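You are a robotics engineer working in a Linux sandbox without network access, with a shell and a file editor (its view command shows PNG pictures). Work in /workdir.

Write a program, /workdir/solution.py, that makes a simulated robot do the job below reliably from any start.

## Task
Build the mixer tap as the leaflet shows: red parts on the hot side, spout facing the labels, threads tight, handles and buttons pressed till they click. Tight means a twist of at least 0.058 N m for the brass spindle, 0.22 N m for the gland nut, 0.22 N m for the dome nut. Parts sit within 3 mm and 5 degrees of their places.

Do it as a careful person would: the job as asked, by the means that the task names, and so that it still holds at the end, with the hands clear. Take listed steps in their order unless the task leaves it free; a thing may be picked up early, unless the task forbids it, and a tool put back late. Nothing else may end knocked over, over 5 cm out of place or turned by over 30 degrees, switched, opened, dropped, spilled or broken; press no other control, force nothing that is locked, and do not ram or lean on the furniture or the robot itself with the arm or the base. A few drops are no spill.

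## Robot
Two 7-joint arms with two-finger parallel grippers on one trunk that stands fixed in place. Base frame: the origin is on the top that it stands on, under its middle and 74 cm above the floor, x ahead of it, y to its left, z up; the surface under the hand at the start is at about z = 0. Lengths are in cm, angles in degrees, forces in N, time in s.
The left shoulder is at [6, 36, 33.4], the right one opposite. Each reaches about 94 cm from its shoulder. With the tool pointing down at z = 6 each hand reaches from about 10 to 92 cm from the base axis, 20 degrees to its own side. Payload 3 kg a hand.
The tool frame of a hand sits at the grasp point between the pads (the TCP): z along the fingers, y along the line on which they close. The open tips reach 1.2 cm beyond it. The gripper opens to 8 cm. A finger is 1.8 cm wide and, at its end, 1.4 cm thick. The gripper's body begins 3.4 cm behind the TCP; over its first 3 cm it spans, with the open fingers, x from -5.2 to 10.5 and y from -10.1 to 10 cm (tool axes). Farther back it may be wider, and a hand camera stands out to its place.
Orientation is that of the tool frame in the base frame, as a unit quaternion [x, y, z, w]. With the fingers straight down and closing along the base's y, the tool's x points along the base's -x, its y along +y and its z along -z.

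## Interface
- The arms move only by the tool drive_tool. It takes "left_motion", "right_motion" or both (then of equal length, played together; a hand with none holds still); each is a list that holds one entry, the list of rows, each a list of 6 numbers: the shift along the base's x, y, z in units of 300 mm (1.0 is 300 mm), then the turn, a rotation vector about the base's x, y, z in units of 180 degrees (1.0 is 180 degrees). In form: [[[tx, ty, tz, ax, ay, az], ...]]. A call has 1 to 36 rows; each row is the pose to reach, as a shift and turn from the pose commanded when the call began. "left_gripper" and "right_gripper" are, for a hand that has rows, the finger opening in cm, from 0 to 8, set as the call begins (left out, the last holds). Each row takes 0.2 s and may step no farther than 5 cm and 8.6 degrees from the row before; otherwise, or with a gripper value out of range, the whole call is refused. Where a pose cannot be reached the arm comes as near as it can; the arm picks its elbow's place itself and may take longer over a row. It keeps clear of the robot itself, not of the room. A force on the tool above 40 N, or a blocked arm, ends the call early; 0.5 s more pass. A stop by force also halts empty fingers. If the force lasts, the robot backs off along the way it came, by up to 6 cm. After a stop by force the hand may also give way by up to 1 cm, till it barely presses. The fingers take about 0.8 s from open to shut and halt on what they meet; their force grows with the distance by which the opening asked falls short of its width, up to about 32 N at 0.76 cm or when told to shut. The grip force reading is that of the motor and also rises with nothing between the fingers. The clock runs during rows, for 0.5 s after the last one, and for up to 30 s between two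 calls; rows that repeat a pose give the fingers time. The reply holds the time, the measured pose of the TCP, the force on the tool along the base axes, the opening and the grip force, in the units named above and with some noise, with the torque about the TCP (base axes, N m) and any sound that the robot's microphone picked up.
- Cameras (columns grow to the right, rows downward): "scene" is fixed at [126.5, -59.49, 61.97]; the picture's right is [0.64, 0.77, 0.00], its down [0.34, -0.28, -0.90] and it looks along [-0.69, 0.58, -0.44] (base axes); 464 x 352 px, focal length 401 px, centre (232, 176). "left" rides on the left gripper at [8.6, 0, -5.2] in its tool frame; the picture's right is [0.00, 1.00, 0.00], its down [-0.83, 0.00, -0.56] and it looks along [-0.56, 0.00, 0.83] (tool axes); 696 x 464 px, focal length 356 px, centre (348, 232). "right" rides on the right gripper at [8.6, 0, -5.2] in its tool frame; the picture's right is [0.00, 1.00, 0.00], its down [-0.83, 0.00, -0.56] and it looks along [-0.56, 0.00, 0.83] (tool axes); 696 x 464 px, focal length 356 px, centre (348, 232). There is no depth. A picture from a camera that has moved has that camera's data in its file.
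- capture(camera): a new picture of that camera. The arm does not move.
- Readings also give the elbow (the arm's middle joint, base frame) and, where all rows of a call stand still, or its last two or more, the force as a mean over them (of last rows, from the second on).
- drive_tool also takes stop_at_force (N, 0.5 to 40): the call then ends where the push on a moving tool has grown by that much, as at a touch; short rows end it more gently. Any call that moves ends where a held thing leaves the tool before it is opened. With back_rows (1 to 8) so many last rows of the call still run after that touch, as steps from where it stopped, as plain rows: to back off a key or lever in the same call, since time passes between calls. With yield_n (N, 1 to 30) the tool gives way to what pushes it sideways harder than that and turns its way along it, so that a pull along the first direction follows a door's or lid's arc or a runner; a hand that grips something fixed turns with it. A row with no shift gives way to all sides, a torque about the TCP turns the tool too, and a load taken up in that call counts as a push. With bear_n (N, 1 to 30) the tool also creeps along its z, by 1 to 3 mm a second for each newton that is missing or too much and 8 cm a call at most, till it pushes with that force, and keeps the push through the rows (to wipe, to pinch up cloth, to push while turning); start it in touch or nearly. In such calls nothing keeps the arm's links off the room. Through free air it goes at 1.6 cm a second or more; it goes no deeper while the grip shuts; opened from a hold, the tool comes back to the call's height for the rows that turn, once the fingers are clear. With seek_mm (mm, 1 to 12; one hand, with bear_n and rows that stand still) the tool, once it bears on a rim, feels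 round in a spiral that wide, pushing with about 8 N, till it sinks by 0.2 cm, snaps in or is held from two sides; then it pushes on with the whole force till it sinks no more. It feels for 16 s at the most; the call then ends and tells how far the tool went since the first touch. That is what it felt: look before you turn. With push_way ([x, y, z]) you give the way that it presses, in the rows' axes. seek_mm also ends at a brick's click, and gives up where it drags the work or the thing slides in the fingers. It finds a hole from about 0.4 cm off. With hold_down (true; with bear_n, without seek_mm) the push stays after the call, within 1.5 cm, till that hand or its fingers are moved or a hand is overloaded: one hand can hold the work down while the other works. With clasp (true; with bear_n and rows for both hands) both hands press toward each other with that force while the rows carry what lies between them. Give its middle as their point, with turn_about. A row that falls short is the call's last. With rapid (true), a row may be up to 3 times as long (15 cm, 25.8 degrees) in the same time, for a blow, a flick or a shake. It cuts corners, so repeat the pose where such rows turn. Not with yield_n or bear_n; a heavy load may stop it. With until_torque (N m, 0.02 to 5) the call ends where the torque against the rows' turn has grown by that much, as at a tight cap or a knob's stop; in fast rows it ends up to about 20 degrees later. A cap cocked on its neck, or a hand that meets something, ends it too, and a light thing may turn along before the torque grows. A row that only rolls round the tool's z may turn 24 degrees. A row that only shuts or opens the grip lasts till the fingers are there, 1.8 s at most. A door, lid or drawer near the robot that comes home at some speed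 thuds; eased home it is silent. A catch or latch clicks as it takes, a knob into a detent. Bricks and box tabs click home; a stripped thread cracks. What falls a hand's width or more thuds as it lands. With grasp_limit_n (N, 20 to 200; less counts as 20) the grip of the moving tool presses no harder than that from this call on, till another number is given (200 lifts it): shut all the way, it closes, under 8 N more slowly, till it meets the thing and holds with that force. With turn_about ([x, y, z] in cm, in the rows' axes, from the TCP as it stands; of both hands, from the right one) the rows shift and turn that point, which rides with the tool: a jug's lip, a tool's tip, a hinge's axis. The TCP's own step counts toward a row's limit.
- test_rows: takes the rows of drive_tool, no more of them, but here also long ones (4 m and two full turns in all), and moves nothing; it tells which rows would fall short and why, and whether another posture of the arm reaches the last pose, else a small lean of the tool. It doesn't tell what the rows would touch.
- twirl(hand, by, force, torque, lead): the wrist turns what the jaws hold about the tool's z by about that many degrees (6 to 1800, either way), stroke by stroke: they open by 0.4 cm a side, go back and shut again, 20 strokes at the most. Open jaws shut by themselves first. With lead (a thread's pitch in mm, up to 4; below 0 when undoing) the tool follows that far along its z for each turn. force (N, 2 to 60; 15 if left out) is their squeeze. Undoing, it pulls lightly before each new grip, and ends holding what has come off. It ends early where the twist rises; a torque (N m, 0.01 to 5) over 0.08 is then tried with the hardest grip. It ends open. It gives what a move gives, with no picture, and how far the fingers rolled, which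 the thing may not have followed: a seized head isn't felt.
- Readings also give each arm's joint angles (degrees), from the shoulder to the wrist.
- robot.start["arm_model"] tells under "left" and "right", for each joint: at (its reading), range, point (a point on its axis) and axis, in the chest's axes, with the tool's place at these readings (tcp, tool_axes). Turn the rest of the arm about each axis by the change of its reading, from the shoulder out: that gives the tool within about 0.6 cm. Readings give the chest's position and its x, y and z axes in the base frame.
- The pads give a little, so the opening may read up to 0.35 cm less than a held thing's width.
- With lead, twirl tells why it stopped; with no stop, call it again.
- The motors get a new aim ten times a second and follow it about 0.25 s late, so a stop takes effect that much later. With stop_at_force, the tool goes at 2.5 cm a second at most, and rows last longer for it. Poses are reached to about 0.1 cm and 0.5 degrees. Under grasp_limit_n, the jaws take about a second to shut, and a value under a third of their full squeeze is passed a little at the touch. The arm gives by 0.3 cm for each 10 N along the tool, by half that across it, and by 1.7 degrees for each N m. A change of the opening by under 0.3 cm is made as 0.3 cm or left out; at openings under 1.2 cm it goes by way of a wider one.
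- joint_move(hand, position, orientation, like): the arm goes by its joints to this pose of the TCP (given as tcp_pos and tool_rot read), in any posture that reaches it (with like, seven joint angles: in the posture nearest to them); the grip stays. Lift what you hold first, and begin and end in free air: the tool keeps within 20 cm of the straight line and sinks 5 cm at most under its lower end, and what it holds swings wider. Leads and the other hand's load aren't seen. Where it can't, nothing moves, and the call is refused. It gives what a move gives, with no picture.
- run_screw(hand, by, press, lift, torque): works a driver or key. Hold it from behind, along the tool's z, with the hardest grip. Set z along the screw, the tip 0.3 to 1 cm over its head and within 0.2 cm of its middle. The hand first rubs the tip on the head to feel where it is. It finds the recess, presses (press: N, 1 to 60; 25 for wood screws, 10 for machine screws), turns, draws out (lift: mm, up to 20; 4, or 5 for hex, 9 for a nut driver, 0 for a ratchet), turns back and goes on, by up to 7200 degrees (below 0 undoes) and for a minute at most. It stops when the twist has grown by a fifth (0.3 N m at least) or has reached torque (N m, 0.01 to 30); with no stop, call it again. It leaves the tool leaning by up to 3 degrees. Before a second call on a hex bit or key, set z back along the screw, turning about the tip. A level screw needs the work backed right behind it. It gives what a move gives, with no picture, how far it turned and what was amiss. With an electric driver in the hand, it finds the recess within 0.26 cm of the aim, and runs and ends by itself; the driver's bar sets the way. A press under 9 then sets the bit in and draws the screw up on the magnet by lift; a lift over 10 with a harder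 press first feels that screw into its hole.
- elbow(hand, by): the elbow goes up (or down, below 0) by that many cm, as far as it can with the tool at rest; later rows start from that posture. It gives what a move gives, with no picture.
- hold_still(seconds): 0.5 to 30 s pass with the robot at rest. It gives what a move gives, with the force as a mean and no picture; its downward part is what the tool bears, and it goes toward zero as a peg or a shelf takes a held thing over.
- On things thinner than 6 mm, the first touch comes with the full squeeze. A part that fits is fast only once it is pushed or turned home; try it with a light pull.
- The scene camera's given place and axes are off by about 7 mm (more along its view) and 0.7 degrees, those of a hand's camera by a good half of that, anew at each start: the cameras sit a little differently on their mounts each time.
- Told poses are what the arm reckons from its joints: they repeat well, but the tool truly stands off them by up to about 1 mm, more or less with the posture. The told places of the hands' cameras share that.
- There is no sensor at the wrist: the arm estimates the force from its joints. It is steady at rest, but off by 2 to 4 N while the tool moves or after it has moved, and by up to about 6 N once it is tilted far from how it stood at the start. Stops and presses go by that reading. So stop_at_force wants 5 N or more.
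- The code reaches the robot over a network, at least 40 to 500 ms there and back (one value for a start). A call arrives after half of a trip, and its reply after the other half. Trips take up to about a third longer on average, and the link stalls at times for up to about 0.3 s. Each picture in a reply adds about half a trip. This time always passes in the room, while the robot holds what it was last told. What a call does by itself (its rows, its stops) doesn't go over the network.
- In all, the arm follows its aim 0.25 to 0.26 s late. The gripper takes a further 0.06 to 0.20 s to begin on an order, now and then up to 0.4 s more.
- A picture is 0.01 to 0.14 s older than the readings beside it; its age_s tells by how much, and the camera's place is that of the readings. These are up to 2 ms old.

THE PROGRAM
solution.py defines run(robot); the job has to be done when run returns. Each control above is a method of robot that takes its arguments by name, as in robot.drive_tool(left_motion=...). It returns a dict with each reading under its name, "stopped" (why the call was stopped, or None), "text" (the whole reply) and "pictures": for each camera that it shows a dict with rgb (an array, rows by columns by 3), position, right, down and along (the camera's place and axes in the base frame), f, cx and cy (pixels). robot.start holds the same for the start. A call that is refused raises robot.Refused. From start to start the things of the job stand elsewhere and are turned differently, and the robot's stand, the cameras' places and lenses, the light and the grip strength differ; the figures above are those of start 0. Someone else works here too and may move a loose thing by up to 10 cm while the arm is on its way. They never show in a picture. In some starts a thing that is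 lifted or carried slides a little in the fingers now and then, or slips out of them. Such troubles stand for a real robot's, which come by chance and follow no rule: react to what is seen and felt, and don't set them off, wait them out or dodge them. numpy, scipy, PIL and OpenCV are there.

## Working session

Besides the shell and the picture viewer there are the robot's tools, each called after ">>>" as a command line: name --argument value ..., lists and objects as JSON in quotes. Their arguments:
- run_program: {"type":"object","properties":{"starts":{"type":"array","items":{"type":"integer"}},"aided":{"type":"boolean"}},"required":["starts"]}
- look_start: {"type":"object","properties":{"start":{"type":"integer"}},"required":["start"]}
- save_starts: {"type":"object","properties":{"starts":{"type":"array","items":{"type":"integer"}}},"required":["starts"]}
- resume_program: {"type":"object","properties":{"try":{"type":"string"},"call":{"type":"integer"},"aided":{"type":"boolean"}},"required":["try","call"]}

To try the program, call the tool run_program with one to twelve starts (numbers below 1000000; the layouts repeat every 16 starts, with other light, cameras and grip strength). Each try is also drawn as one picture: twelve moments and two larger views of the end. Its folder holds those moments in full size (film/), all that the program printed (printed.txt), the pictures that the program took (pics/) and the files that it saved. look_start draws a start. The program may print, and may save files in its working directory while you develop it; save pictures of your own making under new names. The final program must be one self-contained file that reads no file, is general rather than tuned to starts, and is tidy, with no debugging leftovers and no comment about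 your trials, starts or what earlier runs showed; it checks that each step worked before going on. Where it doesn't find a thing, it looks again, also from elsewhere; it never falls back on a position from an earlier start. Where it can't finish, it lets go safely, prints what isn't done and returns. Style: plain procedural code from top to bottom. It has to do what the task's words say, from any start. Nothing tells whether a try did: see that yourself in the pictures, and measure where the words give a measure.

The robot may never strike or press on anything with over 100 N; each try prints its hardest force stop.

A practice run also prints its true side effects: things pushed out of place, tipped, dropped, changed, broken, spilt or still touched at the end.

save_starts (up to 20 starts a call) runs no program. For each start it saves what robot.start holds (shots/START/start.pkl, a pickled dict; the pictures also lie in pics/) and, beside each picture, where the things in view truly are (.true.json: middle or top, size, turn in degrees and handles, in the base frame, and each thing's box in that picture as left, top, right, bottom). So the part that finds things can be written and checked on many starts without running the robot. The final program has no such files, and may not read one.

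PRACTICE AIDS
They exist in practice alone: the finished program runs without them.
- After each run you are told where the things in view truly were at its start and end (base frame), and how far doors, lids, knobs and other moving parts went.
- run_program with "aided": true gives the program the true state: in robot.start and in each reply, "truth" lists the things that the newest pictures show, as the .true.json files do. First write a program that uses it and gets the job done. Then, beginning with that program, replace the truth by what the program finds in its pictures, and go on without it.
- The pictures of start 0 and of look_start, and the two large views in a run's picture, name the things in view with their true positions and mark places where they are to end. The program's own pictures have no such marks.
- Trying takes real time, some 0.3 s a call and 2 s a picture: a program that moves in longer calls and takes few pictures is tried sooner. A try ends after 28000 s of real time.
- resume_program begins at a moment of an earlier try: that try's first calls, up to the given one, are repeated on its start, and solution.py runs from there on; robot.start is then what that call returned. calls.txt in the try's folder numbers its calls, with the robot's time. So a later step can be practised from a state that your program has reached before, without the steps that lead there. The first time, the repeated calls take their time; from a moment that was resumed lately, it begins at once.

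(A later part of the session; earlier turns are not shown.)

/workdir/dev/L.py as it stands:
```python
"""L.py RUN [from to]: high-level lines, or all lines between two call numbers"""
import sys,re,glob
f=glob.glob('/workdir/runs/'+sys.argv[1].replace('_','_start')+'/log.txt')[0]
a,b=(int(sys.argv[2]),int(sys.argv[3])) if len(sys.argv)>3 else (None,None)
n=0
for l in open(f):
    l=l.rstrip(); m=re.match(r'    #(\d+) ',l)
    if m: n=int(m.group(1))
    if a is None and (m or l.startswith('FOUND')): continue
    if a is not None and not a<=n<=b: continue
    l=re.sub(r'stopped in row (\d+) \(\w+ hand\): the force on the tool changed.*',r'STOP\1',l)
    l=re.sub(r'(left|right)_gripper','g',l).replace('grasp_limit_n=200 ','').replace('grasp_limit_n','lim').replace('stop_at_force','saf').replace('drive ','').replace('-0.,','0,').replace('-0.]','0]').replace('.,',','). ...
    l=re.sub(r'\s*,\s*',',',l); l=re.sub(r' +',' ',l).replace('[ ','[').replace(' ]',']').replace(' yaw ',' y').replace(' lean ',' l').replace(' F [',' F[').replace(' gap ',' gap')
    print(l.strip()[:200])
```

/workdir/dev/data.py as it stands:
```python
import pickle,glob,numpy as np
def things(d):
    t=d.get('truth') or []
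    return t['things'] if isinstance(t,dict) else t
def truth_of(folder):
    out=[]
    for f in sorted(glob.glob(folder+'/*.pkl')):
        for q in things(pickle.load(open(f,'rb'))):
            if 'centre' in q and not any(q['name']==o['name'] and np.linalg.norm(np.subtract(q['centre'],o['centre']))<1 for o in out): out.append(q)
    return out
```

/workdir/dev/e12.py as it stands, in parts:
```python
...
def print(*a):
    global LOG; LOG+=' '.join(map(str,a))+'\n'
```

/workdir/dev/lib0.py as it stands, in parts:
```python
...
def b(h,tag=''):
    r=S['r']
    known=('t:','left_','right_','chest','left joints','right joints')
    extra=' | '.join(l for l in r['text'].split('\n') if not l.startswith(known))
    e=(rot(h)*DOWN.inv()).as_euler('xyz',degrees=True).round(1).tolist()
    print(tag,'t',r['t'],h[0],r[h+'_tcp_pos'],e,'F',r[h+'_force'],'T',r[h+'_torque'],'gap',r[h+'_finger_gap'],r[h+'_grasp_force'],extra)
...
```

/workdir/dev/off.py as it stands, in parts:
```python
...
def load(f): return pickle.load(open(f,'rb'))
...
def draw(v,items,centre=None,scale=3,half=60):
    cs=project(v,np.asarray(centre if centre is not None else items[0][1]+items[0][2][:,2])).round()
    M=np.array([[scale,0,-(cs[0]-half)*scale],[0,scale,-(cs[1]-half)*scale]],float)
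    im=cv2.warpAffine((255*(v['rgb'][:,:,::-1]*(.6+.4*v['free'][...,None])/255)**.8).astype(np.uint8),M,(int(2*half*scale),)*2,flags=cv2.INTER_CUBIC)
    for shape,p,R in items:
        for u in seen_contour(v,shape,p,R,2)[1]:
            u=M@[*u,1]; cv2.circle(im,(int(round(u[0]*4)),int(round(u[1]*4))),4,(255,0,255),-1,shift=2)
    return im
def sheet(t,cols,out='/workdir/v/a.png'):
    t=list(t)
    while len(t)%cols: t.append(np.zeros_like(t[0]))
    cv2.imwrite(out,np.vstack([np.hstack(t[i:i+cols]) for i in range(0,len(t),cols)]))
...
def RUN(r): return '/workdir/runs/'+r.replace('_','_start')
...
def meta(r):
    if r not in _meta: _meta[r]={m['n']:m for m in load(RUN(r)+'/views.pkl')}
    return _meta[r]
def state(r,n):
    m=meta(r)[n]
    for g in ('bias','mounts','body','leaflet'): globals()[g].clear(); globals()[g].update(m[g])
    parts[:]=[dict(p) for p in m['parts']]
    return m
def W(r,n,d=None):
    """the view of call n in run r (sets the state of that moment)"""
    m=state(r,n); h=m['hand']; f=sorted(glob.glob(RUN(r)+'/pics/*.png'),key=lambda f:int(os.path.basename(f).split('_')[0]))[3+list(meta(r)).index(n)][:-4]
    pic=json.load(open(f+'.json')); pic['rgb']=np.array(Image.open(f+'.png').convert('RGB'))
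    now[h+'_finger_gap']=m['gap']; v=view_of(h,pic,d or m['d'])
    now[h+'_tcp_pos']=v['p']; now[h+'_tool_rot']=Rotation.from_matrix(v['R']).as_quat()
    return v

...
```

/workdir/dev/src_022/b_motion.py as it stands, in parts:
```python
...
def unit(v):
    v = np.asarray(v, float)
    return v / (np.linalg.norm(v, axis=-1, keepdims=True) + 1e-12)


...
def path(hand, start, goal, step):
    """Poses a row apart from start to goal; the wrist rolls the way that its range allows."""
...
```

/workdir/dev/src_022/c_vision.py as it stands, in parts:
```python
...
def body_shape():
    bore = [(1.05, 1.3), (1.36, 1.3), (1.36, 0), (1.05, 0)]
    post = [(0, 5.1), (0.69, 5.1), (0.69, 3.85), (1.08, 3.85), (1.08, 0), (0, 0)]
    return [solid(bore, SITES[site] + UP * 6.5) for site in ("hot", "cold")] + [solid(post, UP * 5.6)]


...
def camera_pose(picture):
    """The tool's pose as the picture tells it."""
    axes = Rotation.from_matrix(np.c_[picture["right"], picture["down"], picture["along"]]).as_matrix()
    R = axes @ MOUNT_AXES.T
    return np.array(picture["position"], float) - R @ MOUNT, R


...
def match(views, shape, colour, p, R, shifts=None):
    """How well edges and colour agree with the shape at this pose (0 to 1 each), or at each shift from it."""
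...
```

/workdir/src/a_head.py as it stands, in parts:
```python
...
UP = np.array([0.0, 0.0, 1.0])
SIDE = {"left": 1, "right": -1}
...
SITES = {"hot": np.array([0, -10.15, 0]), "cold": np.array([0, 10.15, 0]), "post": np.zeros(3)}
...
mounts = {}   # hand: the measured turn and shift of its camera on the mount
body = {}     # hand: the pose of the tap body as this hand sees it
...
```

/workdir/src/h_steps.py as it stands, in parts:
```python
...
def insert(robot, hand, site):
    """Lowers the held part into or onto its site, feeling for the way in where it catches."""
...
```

```bash
cd /workdir && for s in 49 57; do echo == $s; python dev/L.py 023_$s | grep -v -E "^SCORES|^CAL|^LEAF" | cut -c1-150 | head -75; done
```

```text
== 49
LOCATE #53 True red valve [70.03,6.0,1.32] tilt 1 hd -158 sc 0.74 T-m [0.29,-0.09,-0.42] tilt 0
PICK left fit cost 7 gap0.43 [-0.01,-0.,3.58] [0,0,-1]
INHAND #59 0. [-0.01,-0.,3.58] [0,0,-1] red valve [50.27,-10.99,9.44] tilt 0 hd -105 sc 0.74 T-m [0.03,-0.1,-0.44] tilt 1
IN red valve foot 5.52
!! TROUBLE fit_part the red valve is not at its site
!! TROUBLE fit_part no red valve is to be seen
!! GAVE UP ('red valve','hot') no red valve is to be seen
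LOCATE #153 True black valve [70.97,-25.09,0.9] tilt 0 hd -143 sc 0.89 T-m [-0.07,-0.11,-0.0] tilt 0
PICK right fit cost 7 gap0.43 [0.02,-0.,3.54] [0,0,-1]
INHAND #159 0. [0.02,-0.,3.54] [0,0,-1] black valve [50.41,9.25,9.13] tilt 0 hd -90 sc 0.89 T-m [-0.01,-0.04,-0.03] tilt 0
IN black valve foot 5.89
FEEL black valve right 0.08
DONE black valve cold t253 #168 cpu 130
LOCATE #172 True spindle [42.94,14.35,1.99] tilt 96 hd 96 sc 1.14 T-m [-0.03,-0.02,0.01] tilt 96
PICK right pass cost 7 gap1.84 [1.43,-0.,0.16] [-0.99,0.,0.11]
INHAND #178 0. [1.43,-0.,0.16] [-0.99,0.,0.11] spindle [56.98,-3.83,25.79] tilt 45 hd 90 sc 1.14 T-m [-0.08,-0.02,-0.04] tilt 45
INHAND #187 0. [-0.06,-0.,5.19] [0,0,-1] spindle [50.14,9.31,10.31] tilt 0 hd -18 sc 1.14 T-m [-0.16,-0.0,0.09] tilt 1
IN spindle foot 7.42
!! TROUBLE fit_part the spindle is not at its site
LOCATE #210 True spindle [39.76,-32.99,1.9] tilt 98 hd -64 sc 0.79 T-m [-0.12,-0.13,0.19] tilt 96
PICK right pass cost 3 gap1.84 [0.7,-0.,0.27] [-0.99,0.,0.13]
INHAND #217 0. [0.7,-0.,0.27] [-0.99,0.,0.13] spindle [56.96,-3.23,26.31] tilt 45 hd 90 sc 0.79 T-m [0.04,-0.22,0.03] tilt 43
INHAND #226 0. [-0.06,-0.,5.16] [0,0,-1] spindle [50.3,9.26,10.35] tilt 0 hd -139 sc 0.79 T-m [0.92,-0.05,-0.05] tilt 28
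INHAND #232 0. [-0.06,-0.,5.16] [0,0,-1] spindle [50.17,9.26,10.39] tilt 0 hd 124 sc 0.79 T-m [1.14,-0.07,0.21] tilt 41
INHAND #238 0. [-0.06,-0.,5.16] [0,0,-1] spindle [50.17,9.2,10.36] tilt 0 hd 180 sc 0.79 T-m [1.25,-0.1,0.24] tilt 44
!! TROUBLE fit_part the spindle does not go in
SETDOWN #246 [58.13,25.15,10.22]
LOCATE #250 True spindle [60.37,26.61,2.31] tilt 96 hd -176 sc 0.72 T-m [0.3,-0.03,-0.3] tilt 96
PICK left pass cost 5 gap1.84 [0.79,0.,-0.04] [-0.99,-0.,0.11]
INHAND #257 0. [0.79,0.,-0.04] [-0.99,-0.,0.11] spindle [56.97,3.49,26.39] tilt 45 hd -90 sc 0.72 T-m [0.02,-0.14,-0.43] tilt 45
!! TROUBLE fit_part the right hand did not get to its place
SETDOWN #269 [63.53,-20.93,9.95]
LOCATE #273 True spindle [63.33,-20.93,0.9] tilt 0 hd -21 sc 0.77 T-m [-0.03,-0.07,-0.0] tilt 0
PICK right fit cost 6 gap1.12 [0.02,0.,5.2] [0,0,-1]
INHAND #279 0. [0.02,0.,5.2] [0,0,-1] spindle [50.89,8.36,10.15] tilt 2 hd 103 sc 0.77 T-m [0.12,-0.24,-0.05] tilt 9
IN spindle foot 5.00
FEEL spindle right 0.05
DONE spindle cold t608 #295 cpu 142
LOCATE #300 True washer [66.66,26.58,2.48] tilt 1 hd -122 sc 0.78 T-m [0.34,-0.07,-0.38] tilt 0
PICK left fit cost 6 gap2.41 [-0.06,0.,0.57] [0,0,-1]
INHAND #306 0. [-0.06,0.,0.57] [0,0,-1] washer [50.17,9.17,13.62] tilt 0 hd -180 sc 0.78 T-m [0.33,-0.07,-0.32] tilt 1
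IN washer foot 10.72
FEEL washer left 2.17
!! TROUBLE fit_part the washer is not on its seat
PICK left shift cost 7 gap2.41 [0.04,0.,0.59] [0.01,-0.,-1.]
SETDOWN #326 [58.1,25.13,6.19]
LOCATE #330 True washer [57.91,25.08,1.22] tilt 1 hd 124 sc 0.93 T-m [0.29,-0.08,-0.32] tilt 0
!! TROUBLE fit_part the jaws missed the washer
LOCATE #341 True washer [57.91,25.17,1.22] tilt 2 hd 128 sc 0.93 T-m [0.29,-0.07,-0.32] tilt 0
!! TROUBLE fit_part the jaws missed the washer
LOCATE #352 True washer [57.81,25.07,1.25] tilt 0 hd 163 sc 0.88 T-m [0.29,-0.07,-0.35] tilt 0
!! TROUBLE fit_part the washer sits badly in the jaws
SETDOWN #362 [58.18,25.23,6.15]
LOCATE #366 True washer [57.86,25.18,1.28] tilt 1 hd 120 sc 0.93 T-m [0.34,-0.08,-0.38] tilt 0
!! TROUBLE fit_part the jaws missed the washer
LOCATE #377 True washer [57.88,24.98,1.24] tilt 1 hd 119 sc 0.91 T-m [0.32,-0.09,-0.34] tilt 0
!! TROUBLE fit_part the jaws missed the washer
LOCATE #388 True washer [57.88,24.86,1.28] tilt 2 hd 145 sc 0.91 T-m [0.32,-0.07,-0.38] tilt 0
!! TROUBLE fit_part the jaws missed the washer
LOCATE #399 True washer [57.82,24.75,1.28] tilt 1 hd 136 sc 0.94 T-m [0.28,-0.05,-0.38] tilt 0
!! TROUBLE fit_part the jaws missed the washer
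!! GAVE UP ('washer','cold') the jaws missed the washer
LOCATE #411 True seal [67.0,-34.96,1.95] tilt 0 hd -150 sc 0.92 T-m [0.0,-0.04,0.0] tilt 0
PICK right fit cost 6 gap3.28 [0.02,0.,0.61] [0,0,-1]
INHAND #418 0. [0.02,0.,0.61] [0,0,-1] seal [50.5,-0.92,11.98] tilt 0 hd -39 sc 0.92 T-m [16.4,-34.08,-10.03] tilt 0
IN seal foot 6.77
!! TROUBLE fit_part the seal is not at its site
LOCATE #454 True seal [66.99,-34.93,1.82] tilt 2 hd 118 sc 0.94 T-m [-0.09,-0.08,0.13] tilt 0
PICK right fit cost 7 gap3.28 [-0.05,0.,0.6] [0,0,-1]
INHAND #461 0. [-0.05,0.,0.6] [0,0,-1] seal [50.47,-0.85,11.95] tilt 0 hd -51 sc 0.94 T-m [16.53,-34.15,-10.0] tilt 0
IN seal foot 6.78
!! TROUBLE fit_part the seal is not at its site
LOCATE #497 True seal [67.01,-34.86,1.86] tilt 0 hd 64 sc 1.02 T-m [-0.01,-0.14,0.09] tilt 0
PICK right fit cost 7 gap3.06 [-0.03,-0.,0.6] [0,0,-1]
INHAND #504 0. [-0.03,-0.,0.6] [0,0,-1] seal [50.44,-0.91,11.93] tilt 0 hd 52 sc 1.02 T-m [16.46,-34.09,-9.98] tilt 0
== 57
LOCATE #53 True red valve [52.97,12.22,1.03] tilt 0 hd 28 sc 1.09 T-m [-0.07,-0.02,-0.13] tilt 0
PICK left fit cost 6 gap0.49 [0.02,-0.,3.55] [0,0,-1]
INHAND #59 0. [0.02,-0.,3.55] [0,0,-1] red valve [50.52,-16.12,9.52] tilt 0 hd -78 sc 1.09 T-m [-0.02,0.03,-0.12] tilt 0
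IN red valve foot 5.84
FEEL red valve left 0.03
DONE red valve hot t135 #68 cpu 45
LOCATE #73 True black valve [60.05,-34.45,0.9] tilt 0 hd -13 sc 0.85 T-m [0.25,0.05,-0.0] tilt 0
PICK right fit cost 5 gap0.49 [-0.,-0.,3.57] [0,0,-1]
DROP #79 black valve [51.07,0.93,16.81]
!! TROUBLE fit_part the black valve slipped in the fingers
LOCATE #104 True black valve [61.65,1.82,1.04] tilt 0 hd 143 sc 1.18 T-m [-0.05,-0.02,-0.14] tilt 0
PICK left fit cost 7 gap0.46 [0.03,-0.,3.52] [-0.01,0.,-1.]
INHAND #110 0. [0.03,-0.,3.52] [-0.01,0.,-1.] black valve [50.5,4.12,9.55] tilt 0 hd 19 sc 1.18 T-m [-0.1,-0.03,-0.05] tilt 0
IN black valve foot 5.87
FEEL black valve left 0.05
DONE black valve cold t217 #119 cpu 50
LOCATE #124 True spindle [49.18,-44.78,2.36] tilt 96 hd 125 sc 0.95 T-m [0.29,0.03,-0.37] tilt 96
PICK right pass cost 4 gap1.82 [0.8,-0.,-0.03] [-1.,0.,0.1]
DROP #130 spindle [50.53,-35.29,9.54]
!! TROUBLE fit_part the spindle slipped in the fingers
LOCATE #136 True spindle [43.43,23.1,1.99] tilt 96 hd -50 sc 1.05 T-m [-0.1,0.01,0.01] tilt 96
PICK left pass cost 4 gap1.82 [0.72,-0.,0.25] [-0.99,0.,0.11]
INHAND #142 0. [0.72,-0.,0.25] [-0.99,0.,0.11] spindle [56.99,3.3,26.35] tilt 45 hd -90 sc 1.05 T-m [-0.09,-0.06,-0.01] tilt 45
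INHAND #151 0. [-0.05,0.,5.27] [0,0,-1] spindle [50.26,-16.22,10.77] tilt 0 hd -146 sc 1.05 T-m [-0.25,0.03,0.03] tilt 0
IN spindle foot 7.40
!! TROUBLE fit_part the spindle is not at its site
LOCATE #191 True spindle [50.28,-38.98,1.99] tilt 96 hd 119 sc 0.82 T-m [0.02,-0.04,0.01] tilt 96
PICK right pass cost 4 gap1.82 [0.78,-0.,0.21] [-0.99,0.,0.1]
INHAND #197 0. [0.78,-0.,0.21] [-0.99,0.,0.1] spindle [56.98,-3.42,26.2] tilt 45 hd 90 sc 0.82 T-m [0.01,-0.03,-0.06] tilt 45
INHAND #206 0. [-0.07,-0.,5.19] [0,0,-1] spindle [50.7,-16.07,10.36] tilt 1 hd -141 sc 0.82 T-m [0.54,-0.0,0.04] tilt 26
IN spindle foot 3.97
FEEL spindle left 0.04
DONE spindle hot t545 #221 cpu 108
LOCATE #226 False spindle [51.63,35.52,1.09] tilt 96 hd 180 sc 0.66 T-m [1.65,-51.73,8.31] tilt 0
LOCATE #252 True spindle [55.76,-16.03,1.99] tilt 96 hd -0 sc 0.74 T-m [0.46,-0.05,0.01] tilt 96
PICK right shift cost 16 gap1.82 [-2.78,-0.,0.22] [0.99,0.,0.11]
SETDOWN #261 [47.25,-39.02,6.43]
LOCATE #265 True spindle [49.27,-39.12,2.53] tilt 97 hd 178 sc 0.79 T-m [0.21,0.13,-0.47] tilt 96
PICK right pass cost 4 gap1.82 [0.77,0.,-0.08] [-0.99,-0.,0.13]
INHAND #271 0. [0.77,0.,-0.08] [-0.99,-0.,0.13] spindle [57.02,-3.55,26.5] tilt 45 hd 90 sc 0.79 T-m [-0.11,0.3,-0.54] tilt 44
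INHAND #280 0. [-0.,-0.,5.23] [0,0,-1] spindle [50.57,4.12,10.37] tilt 0 hd 141 sc 0.79 T-m [-0.66,0.07,-0.17] tilt 1
INHAND #286 0. [-0.,-0.,5.23] [0,0,-1] spindle [50.52,4.34,10.05] tilt 0 hd -76 sc 0.79 T-m [-0.52,-0.02,-0.15] tilt 5
IN spindle foot 7.18
FEEL spindle left 0.03
DONE spindle cold t822 #302 cpu 127
LOCATE #308 True washer [66.76,-33.55,2.49] tilt 2 hd -9 sc 0.67 T-m [0.24,0.05,-0.39] tilt 0
PICK right fit cost 6 gap2.32 [-0.04,-0.,0.63] [0,0,-1]
INHAND #314 0. [-0.04,-0.,0.63] [0,0,-1] washer [50.24,-16.13,14.05] tilt 0 hd 88 sc 0.67 T-m [0.16,0.03,-0.35] tilt 2
IN washer foot 8.29
!! TROUBLE fit_part the washer is not at its site
LOCATE #329 True washer [67.06,21.55,2.1] tilt 0 hd 172 sc 1.05 T-m [-0.06,-0.05,0.0] tilt 0
PICK left fit cost 6 gap2.39 [0.01,0.,0.64] [0,0,-1]
INHAND #335 0. [0.01,0.,0.64] [0,0,-1] washer [50.56,-16.12,13.73] tilt 0 hd 90 sc 1.05 T-m [-0.06,0.02,0.07] tilt 1
IN washer foot 10.40
FEEL washer left 0.22
!! TROUBLE fit_part the washer is not on its seat
PICK right shift cost 18 gap2.32 [-0.23,-0.,0.78] [0.34,0.,-0.94]
SETDOWN #356 [63.19,-27.08,6.47]
LOCATE #360 True washer [63.03,-27.01,1.45] tilt 1 hd -16 sc 0.94 T-m [0.27,0.11,-0.35] tilt 0
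PICK right fit cost 6 gap2.36 [0.01,0.,0.7] [0,0,-1]
INHAND #366 0. [0.01,0.,0.7] [0,0,-1] washer [50.23,-16.16,14.04] tilt 0 hd 116 sc 0.94 T-m [0.27,-0.04,-0.34] tilt 1
IN washer foot 10.91
FEEL washer right -0.20
DONE washer hot t963 #376 cpu 130
LOCATE #421 False washer [45.81,36.43,0.28] tilt 68 hd 90 sc 1.09 T-m [4.49,-52.72,7.68] tilt 0
LOCATE #486 False washer [45.77,36.31,0.64] tilt 68 hd 90 sc 1.06 T-m [4.53,-52.6,7.32] tilt 0
!! TROUBLE fit_part no washer is to be seen
!! GAVE UP ('washer','cold') no washer is to be seen
LOCATE #570 True packing [59.36,-40.2,1.9] tilt 0 hd 34 sc 0.62 T-m [0.14,0.2,0.0] tilt 0
PICK right fit cost 5 gap2.24 [0.01,-0.,0.65] [0,0,-1]
INHAND #576 0. [0.01,-0.,0.65] [0,0,-1] packing [50.21,-16.14,14.08] tilt 0 hd -45 sc 0.62 T-m [0.09,0.04,0.02] tilt 1
IN packing foot 8.42
FEEL packing right -0.22
DONE packing hot t1326 #585 cpu 247
LOCATE #589 True gland nut [40.38,-33.63,1.22] tilt 1 hd 142 sc 0.89 T-m [0.23,0.03,-0.32] tilt 0
```

```bash
cd /workdir && cat > dev/S2.py <<'EOF'
"""bias of LOCATE per run and hand"""
import sys,re,glob,numpy as np,ast
for f in sorted(sum((glob.glob('/workdir/runs/%s_start*/log.txt'%r) for r in sys.argv[1:]),[])):
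    hand=None; rows={'l':[], 'r':[]}; cal={}
    for l in open(f):
        m=re.match(r'    #\d+ t\d+ drive (\w) ',l)
        if m: hand=m.group(1)
        m=re.match(r'CAL (\w+) (\w+) (.*)',l)
        if m: cal[m.group(1)[0]]=re.sub(r'\s+','',m.group(3)).split('][')[2]
        m=re.match(r'  LOCATE #\d+ True .* tilt (\d+) .*TRUE-mine (\[.*\]) tilt (\d+)',l)
        if m and 'spout' not in l:
            d=np.array(ast.literal_eval(m.group(2)))
            if np.linalg.norm(d)<0.8: rows[hand].append(d)
    for h in 'lr':
        d=np.array(rows[h])
        if len(d): print(f.split('/')[-2],h,len(d),'med',np.round(np.median(d,0),2),'n(z<-.2)',int((d[:,2]<-0.2).sum()),'n(z>.2)',int((d[:,2]>0.2).sum()),cal.get(h))
EOF
python dev/S2.py 023 022; ls runs | sed 's/_start.*//' | uniq -c | tail -8
```

```text
023_start49 l 10 med [ 0.3  -0.07 -0.36] n(z<-.2) 10 n(z>.2) 0 -0.1,-0.08,0.05,0.65,-0.14,-1.28]
023_start49 r 7 med [-0.03 -0.08  0.01] n(z<-.2) 0 n(z>.2) 0 -0.42,0.16,-0.16,-0.41,-0.15,0.54]
023_start50 l 5 med [ 0.05 -0.02  0.  ] n(z<-.2) 0 n(z>.2) 0 -0.39,-0.02,0.14,-0.11,-0.26,0.46]
023_start50 r 15 med [-0.01  0.04  0.08] n(z<-.2) 0 n(z>.2) 0 -0.66,-0.3,-0.43,-0.33,-0.31,0.81]
023_start51 l 9 med [0.04 0.02 0.12] n(z<-.2) 0 n(z>.2) 0 -0.52,-0.11,-0.24,-0.,-0.13,0.23]
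023_start51 r 13 med [-0.07 -0.06  0.  ] n(z<-.2) 0 n(z>.2) 0 -0.21,0.06,0.03,0.3,0.13,-0.3]
023_start52 l 8 med [ 0.   -0.02  0.  ] n(z<-.2) 0 n(z>.2) 0 -0.56,0.13,-0.23,0.21,-0.05,-0.36]
023_start52 r 9 med [-0.01 -0.11  0.04] n(z<-.2) 0 n(z>.2) 0 -0.53,-0.14,-0.3,0.12,0.26,-0.14]
023_start53 l 3 med [-0.01  0.01  0.  ] n(z<-.2) 0 n(z>.2) 0 -0.14,-0.3,0.04,0.2,0.1,0.06]
023_start53 r 17 med [-0.02 -0.01  0.  ] n(z<-.2) 0 n(z>.2) 0 -0.33,-0.42,0.04,0.79,-0.07,-0.04]
023_start54 l 7 med [0.   0.01 0.  ] n(z<-.2) 0 n(z>.2) 1 -0.61,-0.16,0.16,-0.21,0.61,-0.02]
023_start54 r 12 med [ 0.02 -0.06  0.  ] n(z<-.2) 0 n(z>.2) 0 -0.2,0.04,0.38,0.65,0.24,-0.14]
023_start55 l 7 med [0.02 0.01 0.  ] n(z<-.2) 0 n(z>.2) 0 -0.01,0.13,0.38,0.24,-0.38,0.07]
023_start55 r 26 med [ 0.07 -0.04  0.  ] n(z<-.2) 0 n(z>.2) 0 -0.22,-0.28,-0.14,0.01,0.,-0.13]
023_start56 l 14 med [-0.06  0.04  0.  ] n(z<-.2) 0 n(z>.2) 1 -0.56,-0.04,0.32,0.07,0.15,-0.41]
023_start56 r 10 med [-0.08 -0.04  0.  ] n(z<-.2) 0 n(z>.2) 0 0.06,-0.25,0.15,0.4,-0.11,-0.36]
023_start57 l 11 med [-0.08 -0.01  0.  ] n(z<-.2) 0 n(z>.2) 0 -0.21,-0.17,0.33,0.48,0.25,0.63]
023_start57 r 11 med [0.23 0.03 0.  ] n(z<-.2) 5 n(z>.2) 0 -0.5,-0.03,-0.25,0.58,0.09,-1.33]
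023_start58 l 7 med [ 0.03 -0.08  0.  ] n(z<-.2) 0 n(z>.2) 0 -0.05,0.22,0.18,-0.5,-0.1,0.37]
023_start58 r 26 med [0.02 0.02 0.  ] n(z<-.2) 0 n(z>.2) 4 -0.19,-0.12,-0.07,0.11,-0.56,-0.13]
023_start60 l 19 med [0.   0.03 0.  ] n(z<-.2) 0 n(z>.2) 0 -0.46,-0.18,0.3,-0.06,-0.32,0.1]
023_start60 r 11 med [-0.03 -0.02  0.  ] n(z<-.2) 0 n(z>.2) 2 -0.08,-0.03,-0.11,0.46,0.13,0.43]
023_start61 l 7 med [-0.03 -0.05  0.  ] n(z<-.2) 0 n(z>.2) 0 -0.,0.22,-0.02,0.31,-0.3,0.43]
023_start61 r 8 med [-0.08 -0.06  0.  ] n(z<-.2) 0 n(z>.2) 0 -0.17,-0.19,0.51,0.21,-0.45,0.13]
      1 016
      2 017
      2 018
      2 019
      6 020
      8 021
      4 022
     12 023
```

```bash
cd /workdir && grep -h "^CAL" runs/023_start49/log.txt runs/023_start57/log.txt runs/023_start53/log.txt | sed 's/  */ /g' && cat > dev/c2.py <<'EOF'
from off import *
r,h=sys.argv[1:3]
M=meta(r); ns=[n for n in M if M[n]['hand']==h and M[n]['d'] in (22,15,17,21)][:7]; print(ns)
vs=[W(r,n) for n in ns]
state(r,list(M)[30]); p,R=body[h]; sh=body_shape()
print(match(vs,sh,None,p,R), mounts[h], vs[0]['f'])
t=[]
for v,s in zip(vs,('post','hot','cold','post','cold','hot','post')):
    t.append(draw(v,[(sh,p,R)],p+R@SITES[s]+UP*(8.5 if s=='post' else 7.3),3.2,62))
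t.append(draw(vs[0],[(sh,p,R)],p+R@SITES['hot']+UP*7.3,3.2,62))
sheet(t,4)
EOF
cd dev && python c2.py 023_49 left
```

```text
CAL right True [50.5 ,-0.93,-0. ] [-0.02,-0. , 0.22] [-0.42, 0.16,-0.16,-0.41,-0.15, 0.54]
CAL left True [50.24,-0.91, 0.38] [0.08,0. ,0.12] [-0.1 ,-0.08, 0.05, 0.65,-0.14,-1.28]
CAL right True [50.27,-6.02, 0.44] [ 0. , 0. ,-0.05] [-0.5 ,-0.03,-0.25, 0.58, 0.09,-1.33]
CAL left True [50.55,-6. , 0.02] [-0.04, 0. , 0.03] [-0.21,-0.17, 0.33, 0.48, 0.25, 0.63]
CAL right True [50.5 ,-5.99, 0.05] [0.02,0. ,0.05] [-0.33,-0.42, 0.04, 0.79,-0.07,-0.04]
CAL left True [50.49,-6.01, 0.04] [-0.08,-0. ,-0.19] [-0.14,-0.3 , 0.04, 0.2 , 0.1 , 0.06]
[37, 39, 41, 43, 45, 47, 49]
(array([0.64]), array([0.])) [-0.1  -0.08  0.05  0.65 -0.14 -1.28] 355.9
```

View /workdir/v/a.png

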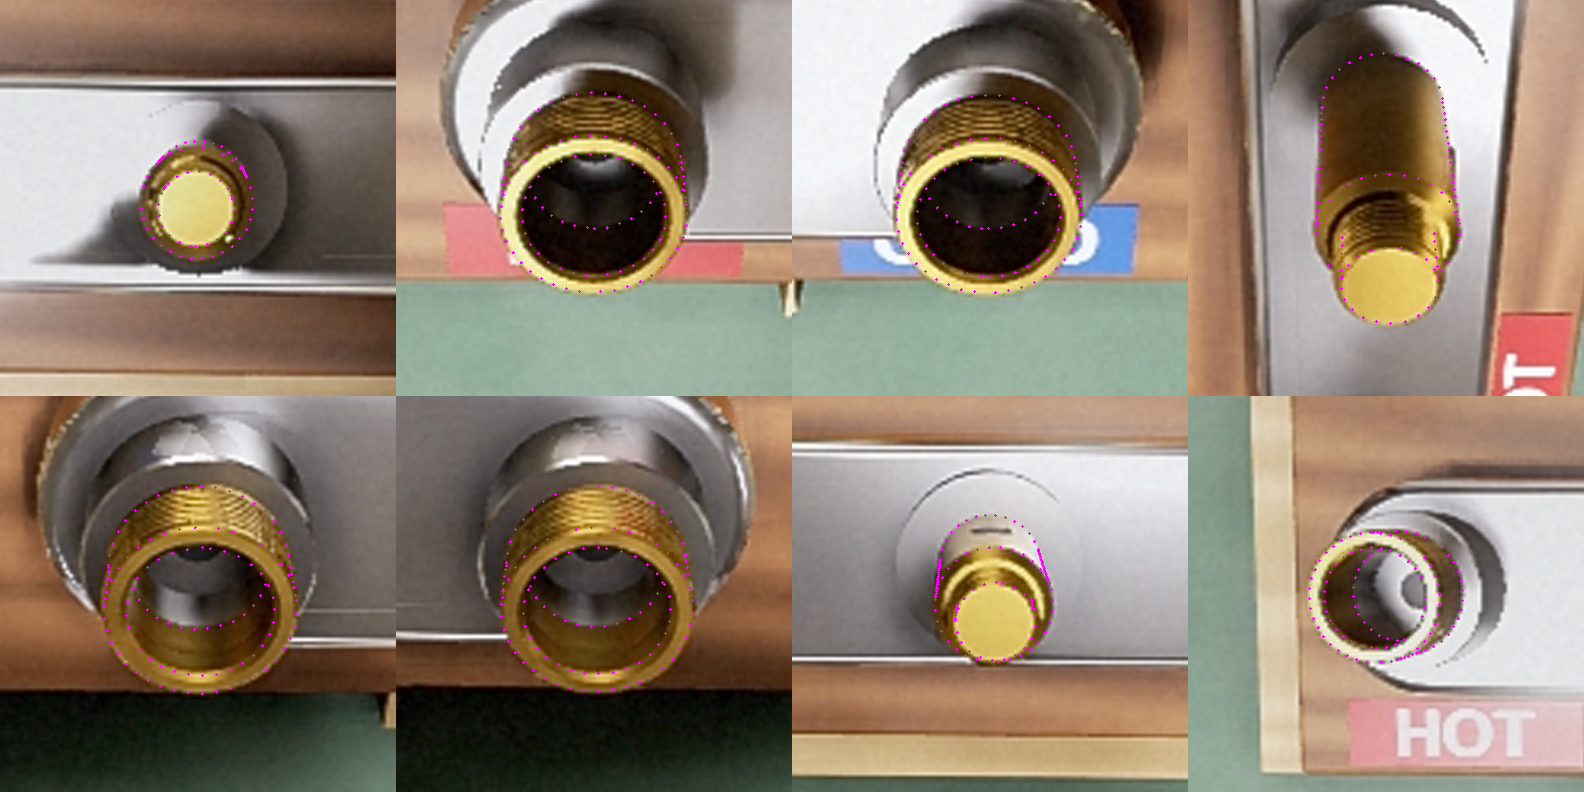

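```bash
cd /workdir/dev && cat > c3.py <<'EOF'
from off import *
import re
for d in sorted(glob.glob('/workdir/runs/02[0-3]_start*')):
    r=os.path.basename(d).replace('_start','_')
    try: M=meta(r)
    except Exception: continue
    m=M[list(M)[-1]]
    if len(m['body'])<2: continue
    print(r,*[ '%s bias %s body %s m %s |'%(h[0],m['bias'][h].round(2),m['body'][h][0].round(2),m['mounts'][h][3:].round(2)) for h in SIDE])
    _meta=None
    import off; off._meta.clear()
EOF
python c3.py | sed 's/  */ /g'; cat ../runs/023_start49/pics/000_left.json | head -c 900; echo; ls ../runs/023_start49/pics | head -8
```

```text
020_0 l bias [-0.12 -0.04 0.03] body [50.49 -0.99 -0.02] m [-0.01 -0.23 0.51] | r bias [ 0.03 0.03 -0.11] body [50.48 -1. -0.01] m [ 0.53 -0.1 -0.22] |
020_1 l bias [ 0.04 -0.07 0.03] body [50.46 -0.98 0.08] m [0.34 0.14 0.14] | r bias [-0. 0.03 -0.06] body [50.49 -1.03 0. ] m [0.37 0.17 0.08] |
020_13 l bias [-0. -0.1 0.01] body [ 50.51 -10.95 -0.01] m [-0.14 0.02 0.74] | r bias [-0.02 0.04 -0.1 ] body [ 50.53 -11. 0.04] m [ 0.63 -0.21 -0.54] |
020_2 l bias [-0.03 0.12 0.02] body [50.53 -6. 0. ] m [ 0.44 -0.02 0.07] | r bias [ 0.01 -0.02 -0.05] body [50.45 -5.97 -0.09] m [ 0.29 -0.06 0.25] |
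020_3 l bias [-0.14 -0.04 0.03] body [50.46 -6.05 0.05] m [-0.46 -0.31 0.27] | r bias [ 0.01 0.01 -0.08] body [50.55 -6.02 -0.1 ] m [-0.04 -0.14 -0.01] |
020_4 l bias [ 0.1 -0.02 0.05] body [ 50.52 -10.93 -0.03] m [-0.29 0.41 0.53] | r bias [-0.04 0. -0.07] body [ 50.53 -10.98 -0.01] m [-0.26 -0.21 0.45] |
023_49 l bias [ 0.16 -0.01 -0.37] body [50.24 -0.91 0.38] m [ 0.65 -0.14 -1.28] | r bias [ 0.03 0.05 -0.08] body [50.5 -0.93 -0. ] m [-0.41 -0.15 0.54] |
023_50 l bias [-0.09 0.03 0.06] body [50.44 -6.01 0.06] m [-0.11 -0.26 0.46] | r bias [ 0.03 0.01 -0.09] body [50.52 -6.01 -0.1 ] m [-0.33 -0.31 0.81] |
023_51 l bias [-0.15 0.01 0.07] body [50.43 -6.03 -0.08] m [-0. -0.13 0.23] | r bias [ 0.01 -0.01 -0.08] body [50.55 -5.93 0.08] m [ 0.3 0.13 -0.3 ] |
023_52 l bias [-0.06 -0.16 0. ] body [ 50.5 -10.98 0.04] m [ 0.21 -0.05 -0.36] | r bias [ 0. -0.02 -0.07] body [ 50.46 -10.92 -0.09] m [ 0.12 0.26 -0.14] |
023_53 l bias [ 0.1 -0.05 0.04] body [50.49 -6.01 0.04] m [0.2 0.1 0.06] | r bias [-0.03 0. -0.09] body [50.5 -5.99 0.05] m [ 0.79 -0.07 -0.04] |
023_54 l bias [0.01 0.14 0.02] body [50.47 -6. 0. ] m [-0.21 0.61 -0.02] | r bias [-0. -0.01 -0.08] body [50.41 -5.95 0.01] m [ 0.65 0.24 -0.14] |
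023_55 l bias [-0.02 0.13 -0. ] body [50.43 -6.01 0.03] m [ 0.24 -0.38 0.07] | r bias [ 0.01 -0.04 -0.09] body [50.38 -6.01 0.11] m [ 0.01 0. -0.13] |
023_56 l bias [-0.11 0.08 0.03] body [50.52 -6.02 0.01] m [ 0.07 0.15 -0.41] | r bias [ 0.02 0.03 -0.12] body [50.53 -5.98 0.03] m [ 0.4 -0.11 -0.36] |
023_57 l bias [0.03 0.08 0. ] body [50.55 -6. 0.02] m [0.48 0.25 0.63] | r bias [ 0.26 -0.02 -0.47] body [50.27 -6.02 0.44] m [ 0.58 0.09 -1.33] |
023_58 l bias [-0.08 0.04 0.02] body [50.46 -5.95 0. ] m [-0.5 -0.1 0.37] | r bias [ 0.01 0.02 -0.11] body [50.48 -6.04 0.01] m [ 0.11 -0.56 -0.13] |
023_60 l bias [-0.08 -0.1 0.02] body [50.48 -6. 0.04] m [-0.06 -0.32 0.1 ] | r bias [-0.02 0.04 -0.06] body [50.51 -5.96 -0.11] m [0.46 0.13 0.43] |
023_61 l bias [0.03 0.11 0.02] body [ 50.53 -10.96 -0.01] m [ 0.31 -0.3 0.43] | r bias [-0.03 -0.01 -0.08] body [ 50.5 -10.93 0.08] m [ 0.21 -0.45 0.13] |
{"position": [47.3, 4.46, 39.67], "right": [-0.003, 1.0, 0.0008], "down": [0.8264, 0.002, 0.5631], "along": [0.5631, 0.0024, -0.8264], "f": 355.9, "cx": 348.0, "cy": 232.0, "age_s": 0.045}
000_left.json
000_left.png
000_right.json
000_right.png
000_scene.json
000_scene.png
002_left.json
002_left.png
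```

```bash
cd /workdir/dev && cat > c4.py <<'EOF'
from off import *
import re,off
for r in sys.argv[1:]:
    M=meta(r); files=sorted(glob.glob(RUN(r)+'/pics/*.json'),key=lambda f:int(os.path.basename(f).split('_')[0]))[3:]
    T={}
    for l in open(RUN(r)+'/log.txt'):
        m=re.match(r'    #(\d+) t\d+ drive (\w) [^\[]*\[([^\]]*)\]',l)
        if m: T[int(m.group(1))]=(m.group(2),np.array(m.group(3).split(','),float))
    for h in SIDE:
        A=[];b=[]
        for f,n in zip(files,M):
            if M[n]['hand']==h and n-1 in T and T[n-1][0]==h[0]:
                p,R=camera_pose(json.load(open(f))); A.append(np.c_[np.eye(3),R]); b.append(p-T[n-1][1])
        A=np.vstack(A); b=np.concatenate(b); x=np.linalg.lstsq(A,b,rcond=None)[0]; res=(A@x-b).reshape(-1,3)
        print(r,h,len(res),'base',x[:3].round(2),'tool',x[3:].round(2),'res sd',res.std(0).round(3),'max',abs(res).max().round(2), 'mount',M[list(M)[-1]]['mounts'][h][3:].round(2))
    off._meta.clear()
EOF
python c4.py 023_49 023_57 023_53 023_50 023_54 023_56| sed 's/  */ /g'; grep -m3 -A3 capture ../runs/023_start49/calls.txt | cut -c1-200 | head -8
```

```text
023_49 left 39 base [-0.13 -0. 0.04] tool [-0.28 0. 0.42] res sd [0.02 0.02 0.02] max 0.06 mount [ 0.65 -0.14 -1.28]
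023_49 right 28 base [ 0.03 0.01 -0.08] tool [0.01 0.01 0. ] res sd [0.01 0.02 0.02] max 0.05 mount [-0.41 -0.15 0.54]
023_57 left 60 base [0.01 0.09 0.02] tool [ 0. 0.01 -0. ] res sd [0.03 0.02 0.03] max 0.1 mount [0.48 0.25 0.63]
023_57 right 56 base [-0.01 -0.02 -0.03] tool [-0.28 0. 0.45] res sd [0.03 0.02 0.03] max 0.12 mount [ 0.58 0.09 -1.33]
023_53 left 17 base [ 0.1 -0.03 0.08] tool [-0. 0.01 0.06] res sd [0.03 0.02 0.02] max 0.08 mount [0.2 0.1 0.06]
023_53 right 50 base [-0.03 -0. -0.07] tool [0. 0. 0.01] res sd [0.02 0.02 0.02] max 0.06 mount [ 0.79 -0.07 -0.04]
023_50 left 22 base [-0.13 0.04 0.12] tool [-0. 0.02 0.08] res sd [0.03 0.02 0.02] max 0.08 mount [-0.11 -0.26 0.46]
023_50 right 44 base [ 0.03 -0. -0.1 ] tool [ 0.01 0.01 -0.01] res sd [0.02 0.02 0.03] max 0.07 mount [-0.33 -0.31 0.81]
023_54 left 51 base [0.01 0.13 0.06] tool [0.01 0. 0.03] res sd [0.02 0.02 0.03] max 0.08 mount [-0.21 0.61 -0.02]
023_54 right 53 base [ 0. -0.01 -0.11] tool [ 0.01 -0.01 -0.02] res sd [0.02 0.03 0.03] max 0.12 mount [ 0.65 0.24 -0.14]
023_56 left 50 base [-0.12 0.08 0.04] tool [ 0. 0. -0.] res sd [0.02 0.02 0.02] max 0.07 mount [ 0.07 0.15 -0.41]
023_56 right 42 base [ 0.03 -0.01 -0.08] tool [0.01 0. 0.01] res sd [0.02 0.02 0.02] max 0.07 mount [ 0.4 -0.11 -0.36]
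2 1.7 s capture
3 1.9 s capture
4 3.2 s drive_tool
5 3.2 s capture
6 3.4 s capture
7 4.8 s drive_tool
8 4.9 s capture
```

```bash
cd /workdir/dev && cat > c5.py <<'EOF'
from off import *
import re,off
X=[];Y=[];Z=[]
for r in sys.argv[1:]:
    M=meta(r); files=sorted(glob.glob(RUN(r)+'/pics/*.json'),key=lambda f:int(os.path.basename(f).split('_')[0]))[3:]
    T={};last={}
    for l in open(RUN(r)+'/log.txt'):
        m=re.match(r'    #(\d+) t\d+ drive (\w) [^\[]*\[([^\]]*)\]',l)
        if m:
            p=np.array(m.group(3).split(','),float); T[int(m.group(1))]=(m.group(2),p,p-last.get(m.group(2),p)); last[m.group(2)]=p
    for h in SIDE:
        A=[];b=[];D=[];P=[]
        for f,n in zip(files,M):
            if M[n]['hand']==h and n-1 in T and T[n-1][0]==h[0]:
                p,R=camera_pose(json.load(open(f))); A.append(np.c_[np.eye(3),R]); b.append(p-T[n-1][1]); D.append(T[n-1][2]); P.append(p)
        A=np.vstack(A); b=np.concatenate(b); x=np.linalg.lstsq(A,b,rcond=None)[0]; res=(b-A@x).reshape(-1,3)
        P=np.array(P); Q=np.c_[np.ones(len(P)),P-P.mean(0)]; res2=res-Q@np.linalg.lstsq(Q,res,rcond=None)[0]
        X+=D;Y+=list(res);Z+=list(res2)
    off._meta.clear()
X=unit(np.array(X));Y=np.array(Y);Z=np.array(Z)
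print('sd',Y.std(0).round(3),'after linear in position',Z.std(0).round(3),'corr with last move',[round(np.corrcoef(X[:,k],Y[:,k])[0,1],2) for k in range(3)])
EOF
python c5.py 023_49 023_57 023_53 023_50 023_54 023_56; python - <<'EOF'
import pickle,glob
f=sorted(glob.glob('/workdir/shots/*/start.pkl'))[:6]
import sys; sys.path.insert(0,'/workdir/dev')
s=pickle.load(open(f[0],'rb')); print([k for k in s])
EOF
grep -l "capture" /workdir/dev/e*.py | head -3; grep -n "capture" /workdir/dev/e2.py /workdir/dev/e3.py /workdir/dev/lib0.py | head
```

```text
sd [0.02 0.02 0.02] after linear in position [0.02 0.02 0.02] corr with last move [np.float64(-0.13), np.float64(-0.02), np.float64(-0.04)]
['stopped', 'text', 't', 'left_tcp_pos', 'left_tool_rot', 'left_force', 'left_torque', 'left_finger_gap', 'left_grasp_force', 'left_joint angles', 'left_elbow', 'right_tcp_pos', 'right_tool_rot', 'right_force', 'right_torque', 'right_finger_gap', 'right_grasp_force', 'right_joint angles', 'right_elbow', 'chest position', 'chest axes', 'pictures', 'arm_model']
/workdir/dev/e9h.py
/workdir/dev/lib0.py:26:    r=robot.capture(camera=cam)
/workdir/dev/lib0.py:47:    r=robot.capture(camera=cam)
```

```bash
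cd /workdir && python dev/L.py 023_56 630 672 | cut -c1-190; echo; python dev/L.py 023_54 436 442 | cut -c1-200; grep -h "did not get" -B2 runs/023_start{49,51,58}/log.txt | grep -v TROUBLE | sed 's/  */ /g' | cut -c1-260 | head -24
```

```text
#631 t1379 l [50.52,-5.98,13.05] y-0 l0 F[0,0,-1] gap3.44
#632 t1381 l saf=6 [50.52,-5.97,12.56] y-0 l0 F[0,-2,0] gap3.44 STOP4
#633 t1382 l saf=6 [50.52,-5.97,12.56] y-0 l0 F[0,-2,0] gap3.44 STOP3
#634 t1385 l bear_n=9 seek_mm=3 [50.51,-5.97,12.56] y-1 l0 F[1,-2,1] gap3.44 the left tool went since the first touch: [-0.01,0.0,0.0] | stopped in row 3 (left hand): it sank and bears again
!! TROUBLE fit_part the dome nut does not go in
#635 t1390 l [56.72,22.03,4.76] y0 l0 F[1,0,12] gap3.44
#636 t1391 l saf=6 [56.72,21.95,4.73] y0 l0 F[0,0,3] gap3.44 STOP3
#637 t1392 l g=4.64 [56.53,21.99,4.67] y0 l0 F[1,-1,1] gap4.65
#638 t1393 l [56.51,22.05,8.71] y-0 l0 F[0,-2,-2] gap4.65
SETDOWN #638 [56.51,22.05,8.71]
#639 t1396 l g=8.0 [56.72,22.91,10.74] y-90 l0 F[0,0,1] gap8.00
#641 t1399 l g=8.0 [55.78,21.97,10.7] y0 l0 F[3,-2,1] gap8.00
LOCATE #642 True dome nut [55.92,22.48,0.9] tilt 0 hd -45 sc 0.65 T-m [0.78,-0.48,1.0] tilt 47
#643 t1401 l g=4.6 [55.92,22.5,5.2] y-0 l0 F[0,0,2] gap4.59
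#644 t1404 l saf=6 [55.94,22.48,2.28] y-0 l0 F[0,-2,0] gap4.59
#645 t1405 l g=0.0 [55.93,22.49,2.28] y-0 l0 F[0,-2,0] gap3.53
#646 t1407 l saf=15 [55.88,22.55,4.62] y-0 l0 F[1,-2,-1] gap3.53
PICK left fit cost 5 gap3.53 [0.01,-0.,1.38] [0,0,-1]
#647 t1411 l [50.47,-6.07,13.37] y-0 l0 F[1,-1,0] gap3.53
INHAND #648 0. [0.01,-0.,1.38] [0,0,-1] dome nut [50.46,-6.07,11.99] tilt 0 hd 45 sc 0.65 T-m [0.94,-0.03,1.01] tilt 47
#649 t1412 l [50.55,-6.,13.02] y-0 l0 F[0,0,0] gap3.53
#650 t1414 l saf=6 [50.58,-6.07,11.31] y-0 l0 F[0,-1,1] gap3.53 STOP9
#651 t1416 l saf=6 [50.56,-6.04,11.31] y-0 l0 F[0,0,2] gap3.53 STOP2
IN dome nut foot 9.92
#652 t1436 twirl l force=30 by=400 torque=0.26 lead=1.5 [50.39,-5.87,11.39] y140 l0 F[0,-1,1] gap5.46 rolled 400.0 | strokes: 3
#653 t1466 twirl l force=30 by=400 torque=0.26 lead=1.5 [50.46,-5.94,11.2] y100 l0 F[0,-1,2] gap5.42 rolled 400.0 | strokes: 3
#654 t1516 twirl l force=30 by=400 torque=0.26 lead=1.5 [50.48,-5.94,11.11] y140 l0 F[0,0,0] gap5.46 rolled 345.0 | strokes: 6 | TORQUE
#655 t1533 twirl l force=30 by=60 torque=0.32 [50.49,-5.97,11.09] y125 l1 F[-1,-1,-1] gap5.46 rolled 60.0 | strokes: 2
#656 t1534 l g=6.66 [50.49,-5.97,11.09] y125 l1 F[-1,-1,-1] gap6.67
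#657 t1535 l [50.46,-5.9,15.1] y125 l0 F[1,0,-1] gap6.67
#658 t1536 l g=0.0 [50.53,-6.,15.09] y125 l0 F[0,0,-1] gap0.00
#659 t1537 l g=0.0 [50.53,-6.,15.09] y125 l0 F[0,0,-1] gap0.00
#660 t1539 l saf=6 [50.45,-6.1,13.23] y125 l0 F[0,0,2] gap0.00 STOP7
#661 t1540 l saf=6 [50.46,-6.08,13.23] y125 l0 F[0,1,2] gap0.00 STOP2
FEEL dome nut left 0.12
#662 t1541 l [50.47,-6.01,15.22] y125 l0 F[1,-1,0] gap0.00
DONE dome nut post t1541 #662 cpu 127
#663 t1543 l g=8.0 [59.29,-5.93,21.16] y-180 l0 F[0,-1,2] gap7.97
#665 t1546 l g=8.0 [55.46,-2.16,21.21] y-90 l0 F[1,-2,0] gap7.97
SPOUT #666 -74.38 [([52.2,-12.1,8.3],16.0)]
#667 t1550 l [50.54,-6.04,15.86] y0 l0 F[0,1,0] gap7.97
#668 t1551 l [50.54,-6.,16.06] y0 l0 F[1,0,0] gap7.97
#669 t1552 l g=4.7 [50.54,-6.,16.05] y0 l0 F[1,0,0] gap4.68
#670 t1555 l saf=10 [50.47,-6.03,11.25] y0 l0 F[0,0,2] gap4.68
#671 t1563 twirl l force=30 by=-90 [50.47,-5.94,11.3] y90 l0 F[-1,0,0] gap5.46 rolled -90.0 | strokes: 2
#672 t1564 l g=4.7 [50.46,-5.94,11.29] y90 l0 F[-1,0,0] gap4.74

#437 t1265 l g=8.0 [72.92,9.16,10.33] y179 l0 F[1,1,-2] gap7.96
LOCATE #438 True dome nut [72.44,9.33,1.7] tilt 157 hd 178 sc 0.95 T-m [0.35,-0.04,0.82] tilt 22
#439 t1272 l g=4.62 [73.43,9.21,5.04] y-23 l20 F[0,1,-2] gap4.64
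#440 t1273 l g=4.62 [73.33,9.33,4.51] y-8 l22 F[1,0,-2] gap4.64 left hand out of reach,approached as far as the arm can: row 3 (row 3: the arm is stretched; short by 0.3 cm and 8.0 degrees)
!! TROUBLE fit_part the left hand did not get to its place
#441 t1274 l g=5.84 [73.35,9.32,4.53] y-8 l22 F[1,0,-2] gap5.85
#442 t1276 l [73.41,9.38,4.84] y-8 l22 F[0,1,-2] gap5.85 left hand out of reach,approached as far as the arm can: row 1 (row 1: the arm is stretched; short by 0.7 cm and 0.0 degrees)
 #264 t531 drive l [45.98,47.02,30.04] yaw -0 lean 0 F [-0.,-0., 2.] gap 3.35 
 #265 t535 drive r [50.91, 9.16,17.11] yaw -0 lean 1 F [-0.,-2., 1.] gap 1.12 stopped in row 15 (right hand): the force on the tool passed its limit at 56 N (the readings are from after the stop); the command
--
 LOCATE #427 True packing [50.23, -13.11, 5.75] tilt 177 hd -30 sc 0.59 TRUE-mine [-0.04, -0.08, -0.05] tilt 180
 #428 t929 drive r right_gripper=3.46 [ 50.07,-13.07, 13.23] yaw -0 lean 3 F [-1.,-0., 2.] gap 3.50 stopped in row 9 (right hand): the force on the tool passed its limit at 66 N (the readings are from after the stop); the commande
--
 LOCATE #502 True packing [50.25, -13.14, 5.75] tilt 177 hd -20 sc 0.59 TRUE-mine [-0.06, -0.06, -0.05] tilt 180
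 #503 t1040 drive r right_gripper=3.46 [ 50.08,-13.09, 13.24] yaw -0 lean 3 F [-0., 2., 2.] gap 3.47 stopped in row 9 (right hand): the force on the tool passed its limit at 46 N (the readings are from after the stop); the commande
--
 #638 t1266 drive r right_gripper=3.39 [ 50.3 ,-13.18, 14.99] yaw -0 lean 0 F [ 0.,-1.,-0.] gap 3.43 
 #639 t1268 drive r right_gripper=3.39 [ 50.32,-13.18, 13.3 ] yaw 0 lean 0 F [ 2.,-1., 4.] gap 3.43 stopped in row 2 (right hand): the force on the tool passed its limit at 40 N (the readings are from after the stop); the commande
--
 LOCATE #841 True packing [50.24, -13.12, 5.74] tilt 178 hd -26 sc 0.58 TRUE-mine [-0.05, -0.07, -0.04] tilt 180
 #842 t1582 drive r right_gripper=3.46 [ 50.11,-13.06, 13.23] yaw 0 lean 2 F [-2.,-1., 5.] gap 3.50 stopped in row 9 (right hand): the force on the tool passed its limit at 47 N (the readings are from after the stop); the commande
--
 LOCATE #1125 True packing [50.25, -13.13, 5.73] tilt 177 hd -19 sc 0.60 TRUE-mine [-0.07, -0.06, -0.03] tilt 180
 #1126 t2025 drive r right_gripper=3.46 [ 50.11,-13.09, 13.23] yaw -0 lean 2 F [-1.,-2., 2.] gap 3.47 stopped in row 9 (right hand): the force on the tool passed its limit at 80 N (the readings are from after the stop); the commande
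--
 LOCATE #1520 True packing [50.26, -13.13, 5.75] tilt 177 hd -33 sc 0.60 TRUE-mine [-0.08, -0.06, -0.05] tilt 180
 #1521 t2643 drive r right_gripper=3.46 [ 50.17,-12.99, 13.2 ] yaw -0 lean 3 F [-4.,-2., 4.] gap 3.47 stopped in row 9 (right hand): the force on the tool passed its limit at 86 N (the readings are from after the stop); the commande
!! GAVE UP ('packing', 'cold') the right hand did not get to its place
--
 #1653 t3158 drive l [50.46,-5.9 ,14.18] yaw 89 lean 0 F [-1., 0.,-1.] gap 4.69 
 #1654 t3160 drive l left_gripper=8.0 [53.17,-5.88,16.28] yaw 117 lean 0 F [-0., 0.,-1.] gap 7.99 left hand out of reach, approached as far as the arm can: row 5 (row 5: joint 7 at its end (1 is at the shoulder); short by 1.3 cm
```

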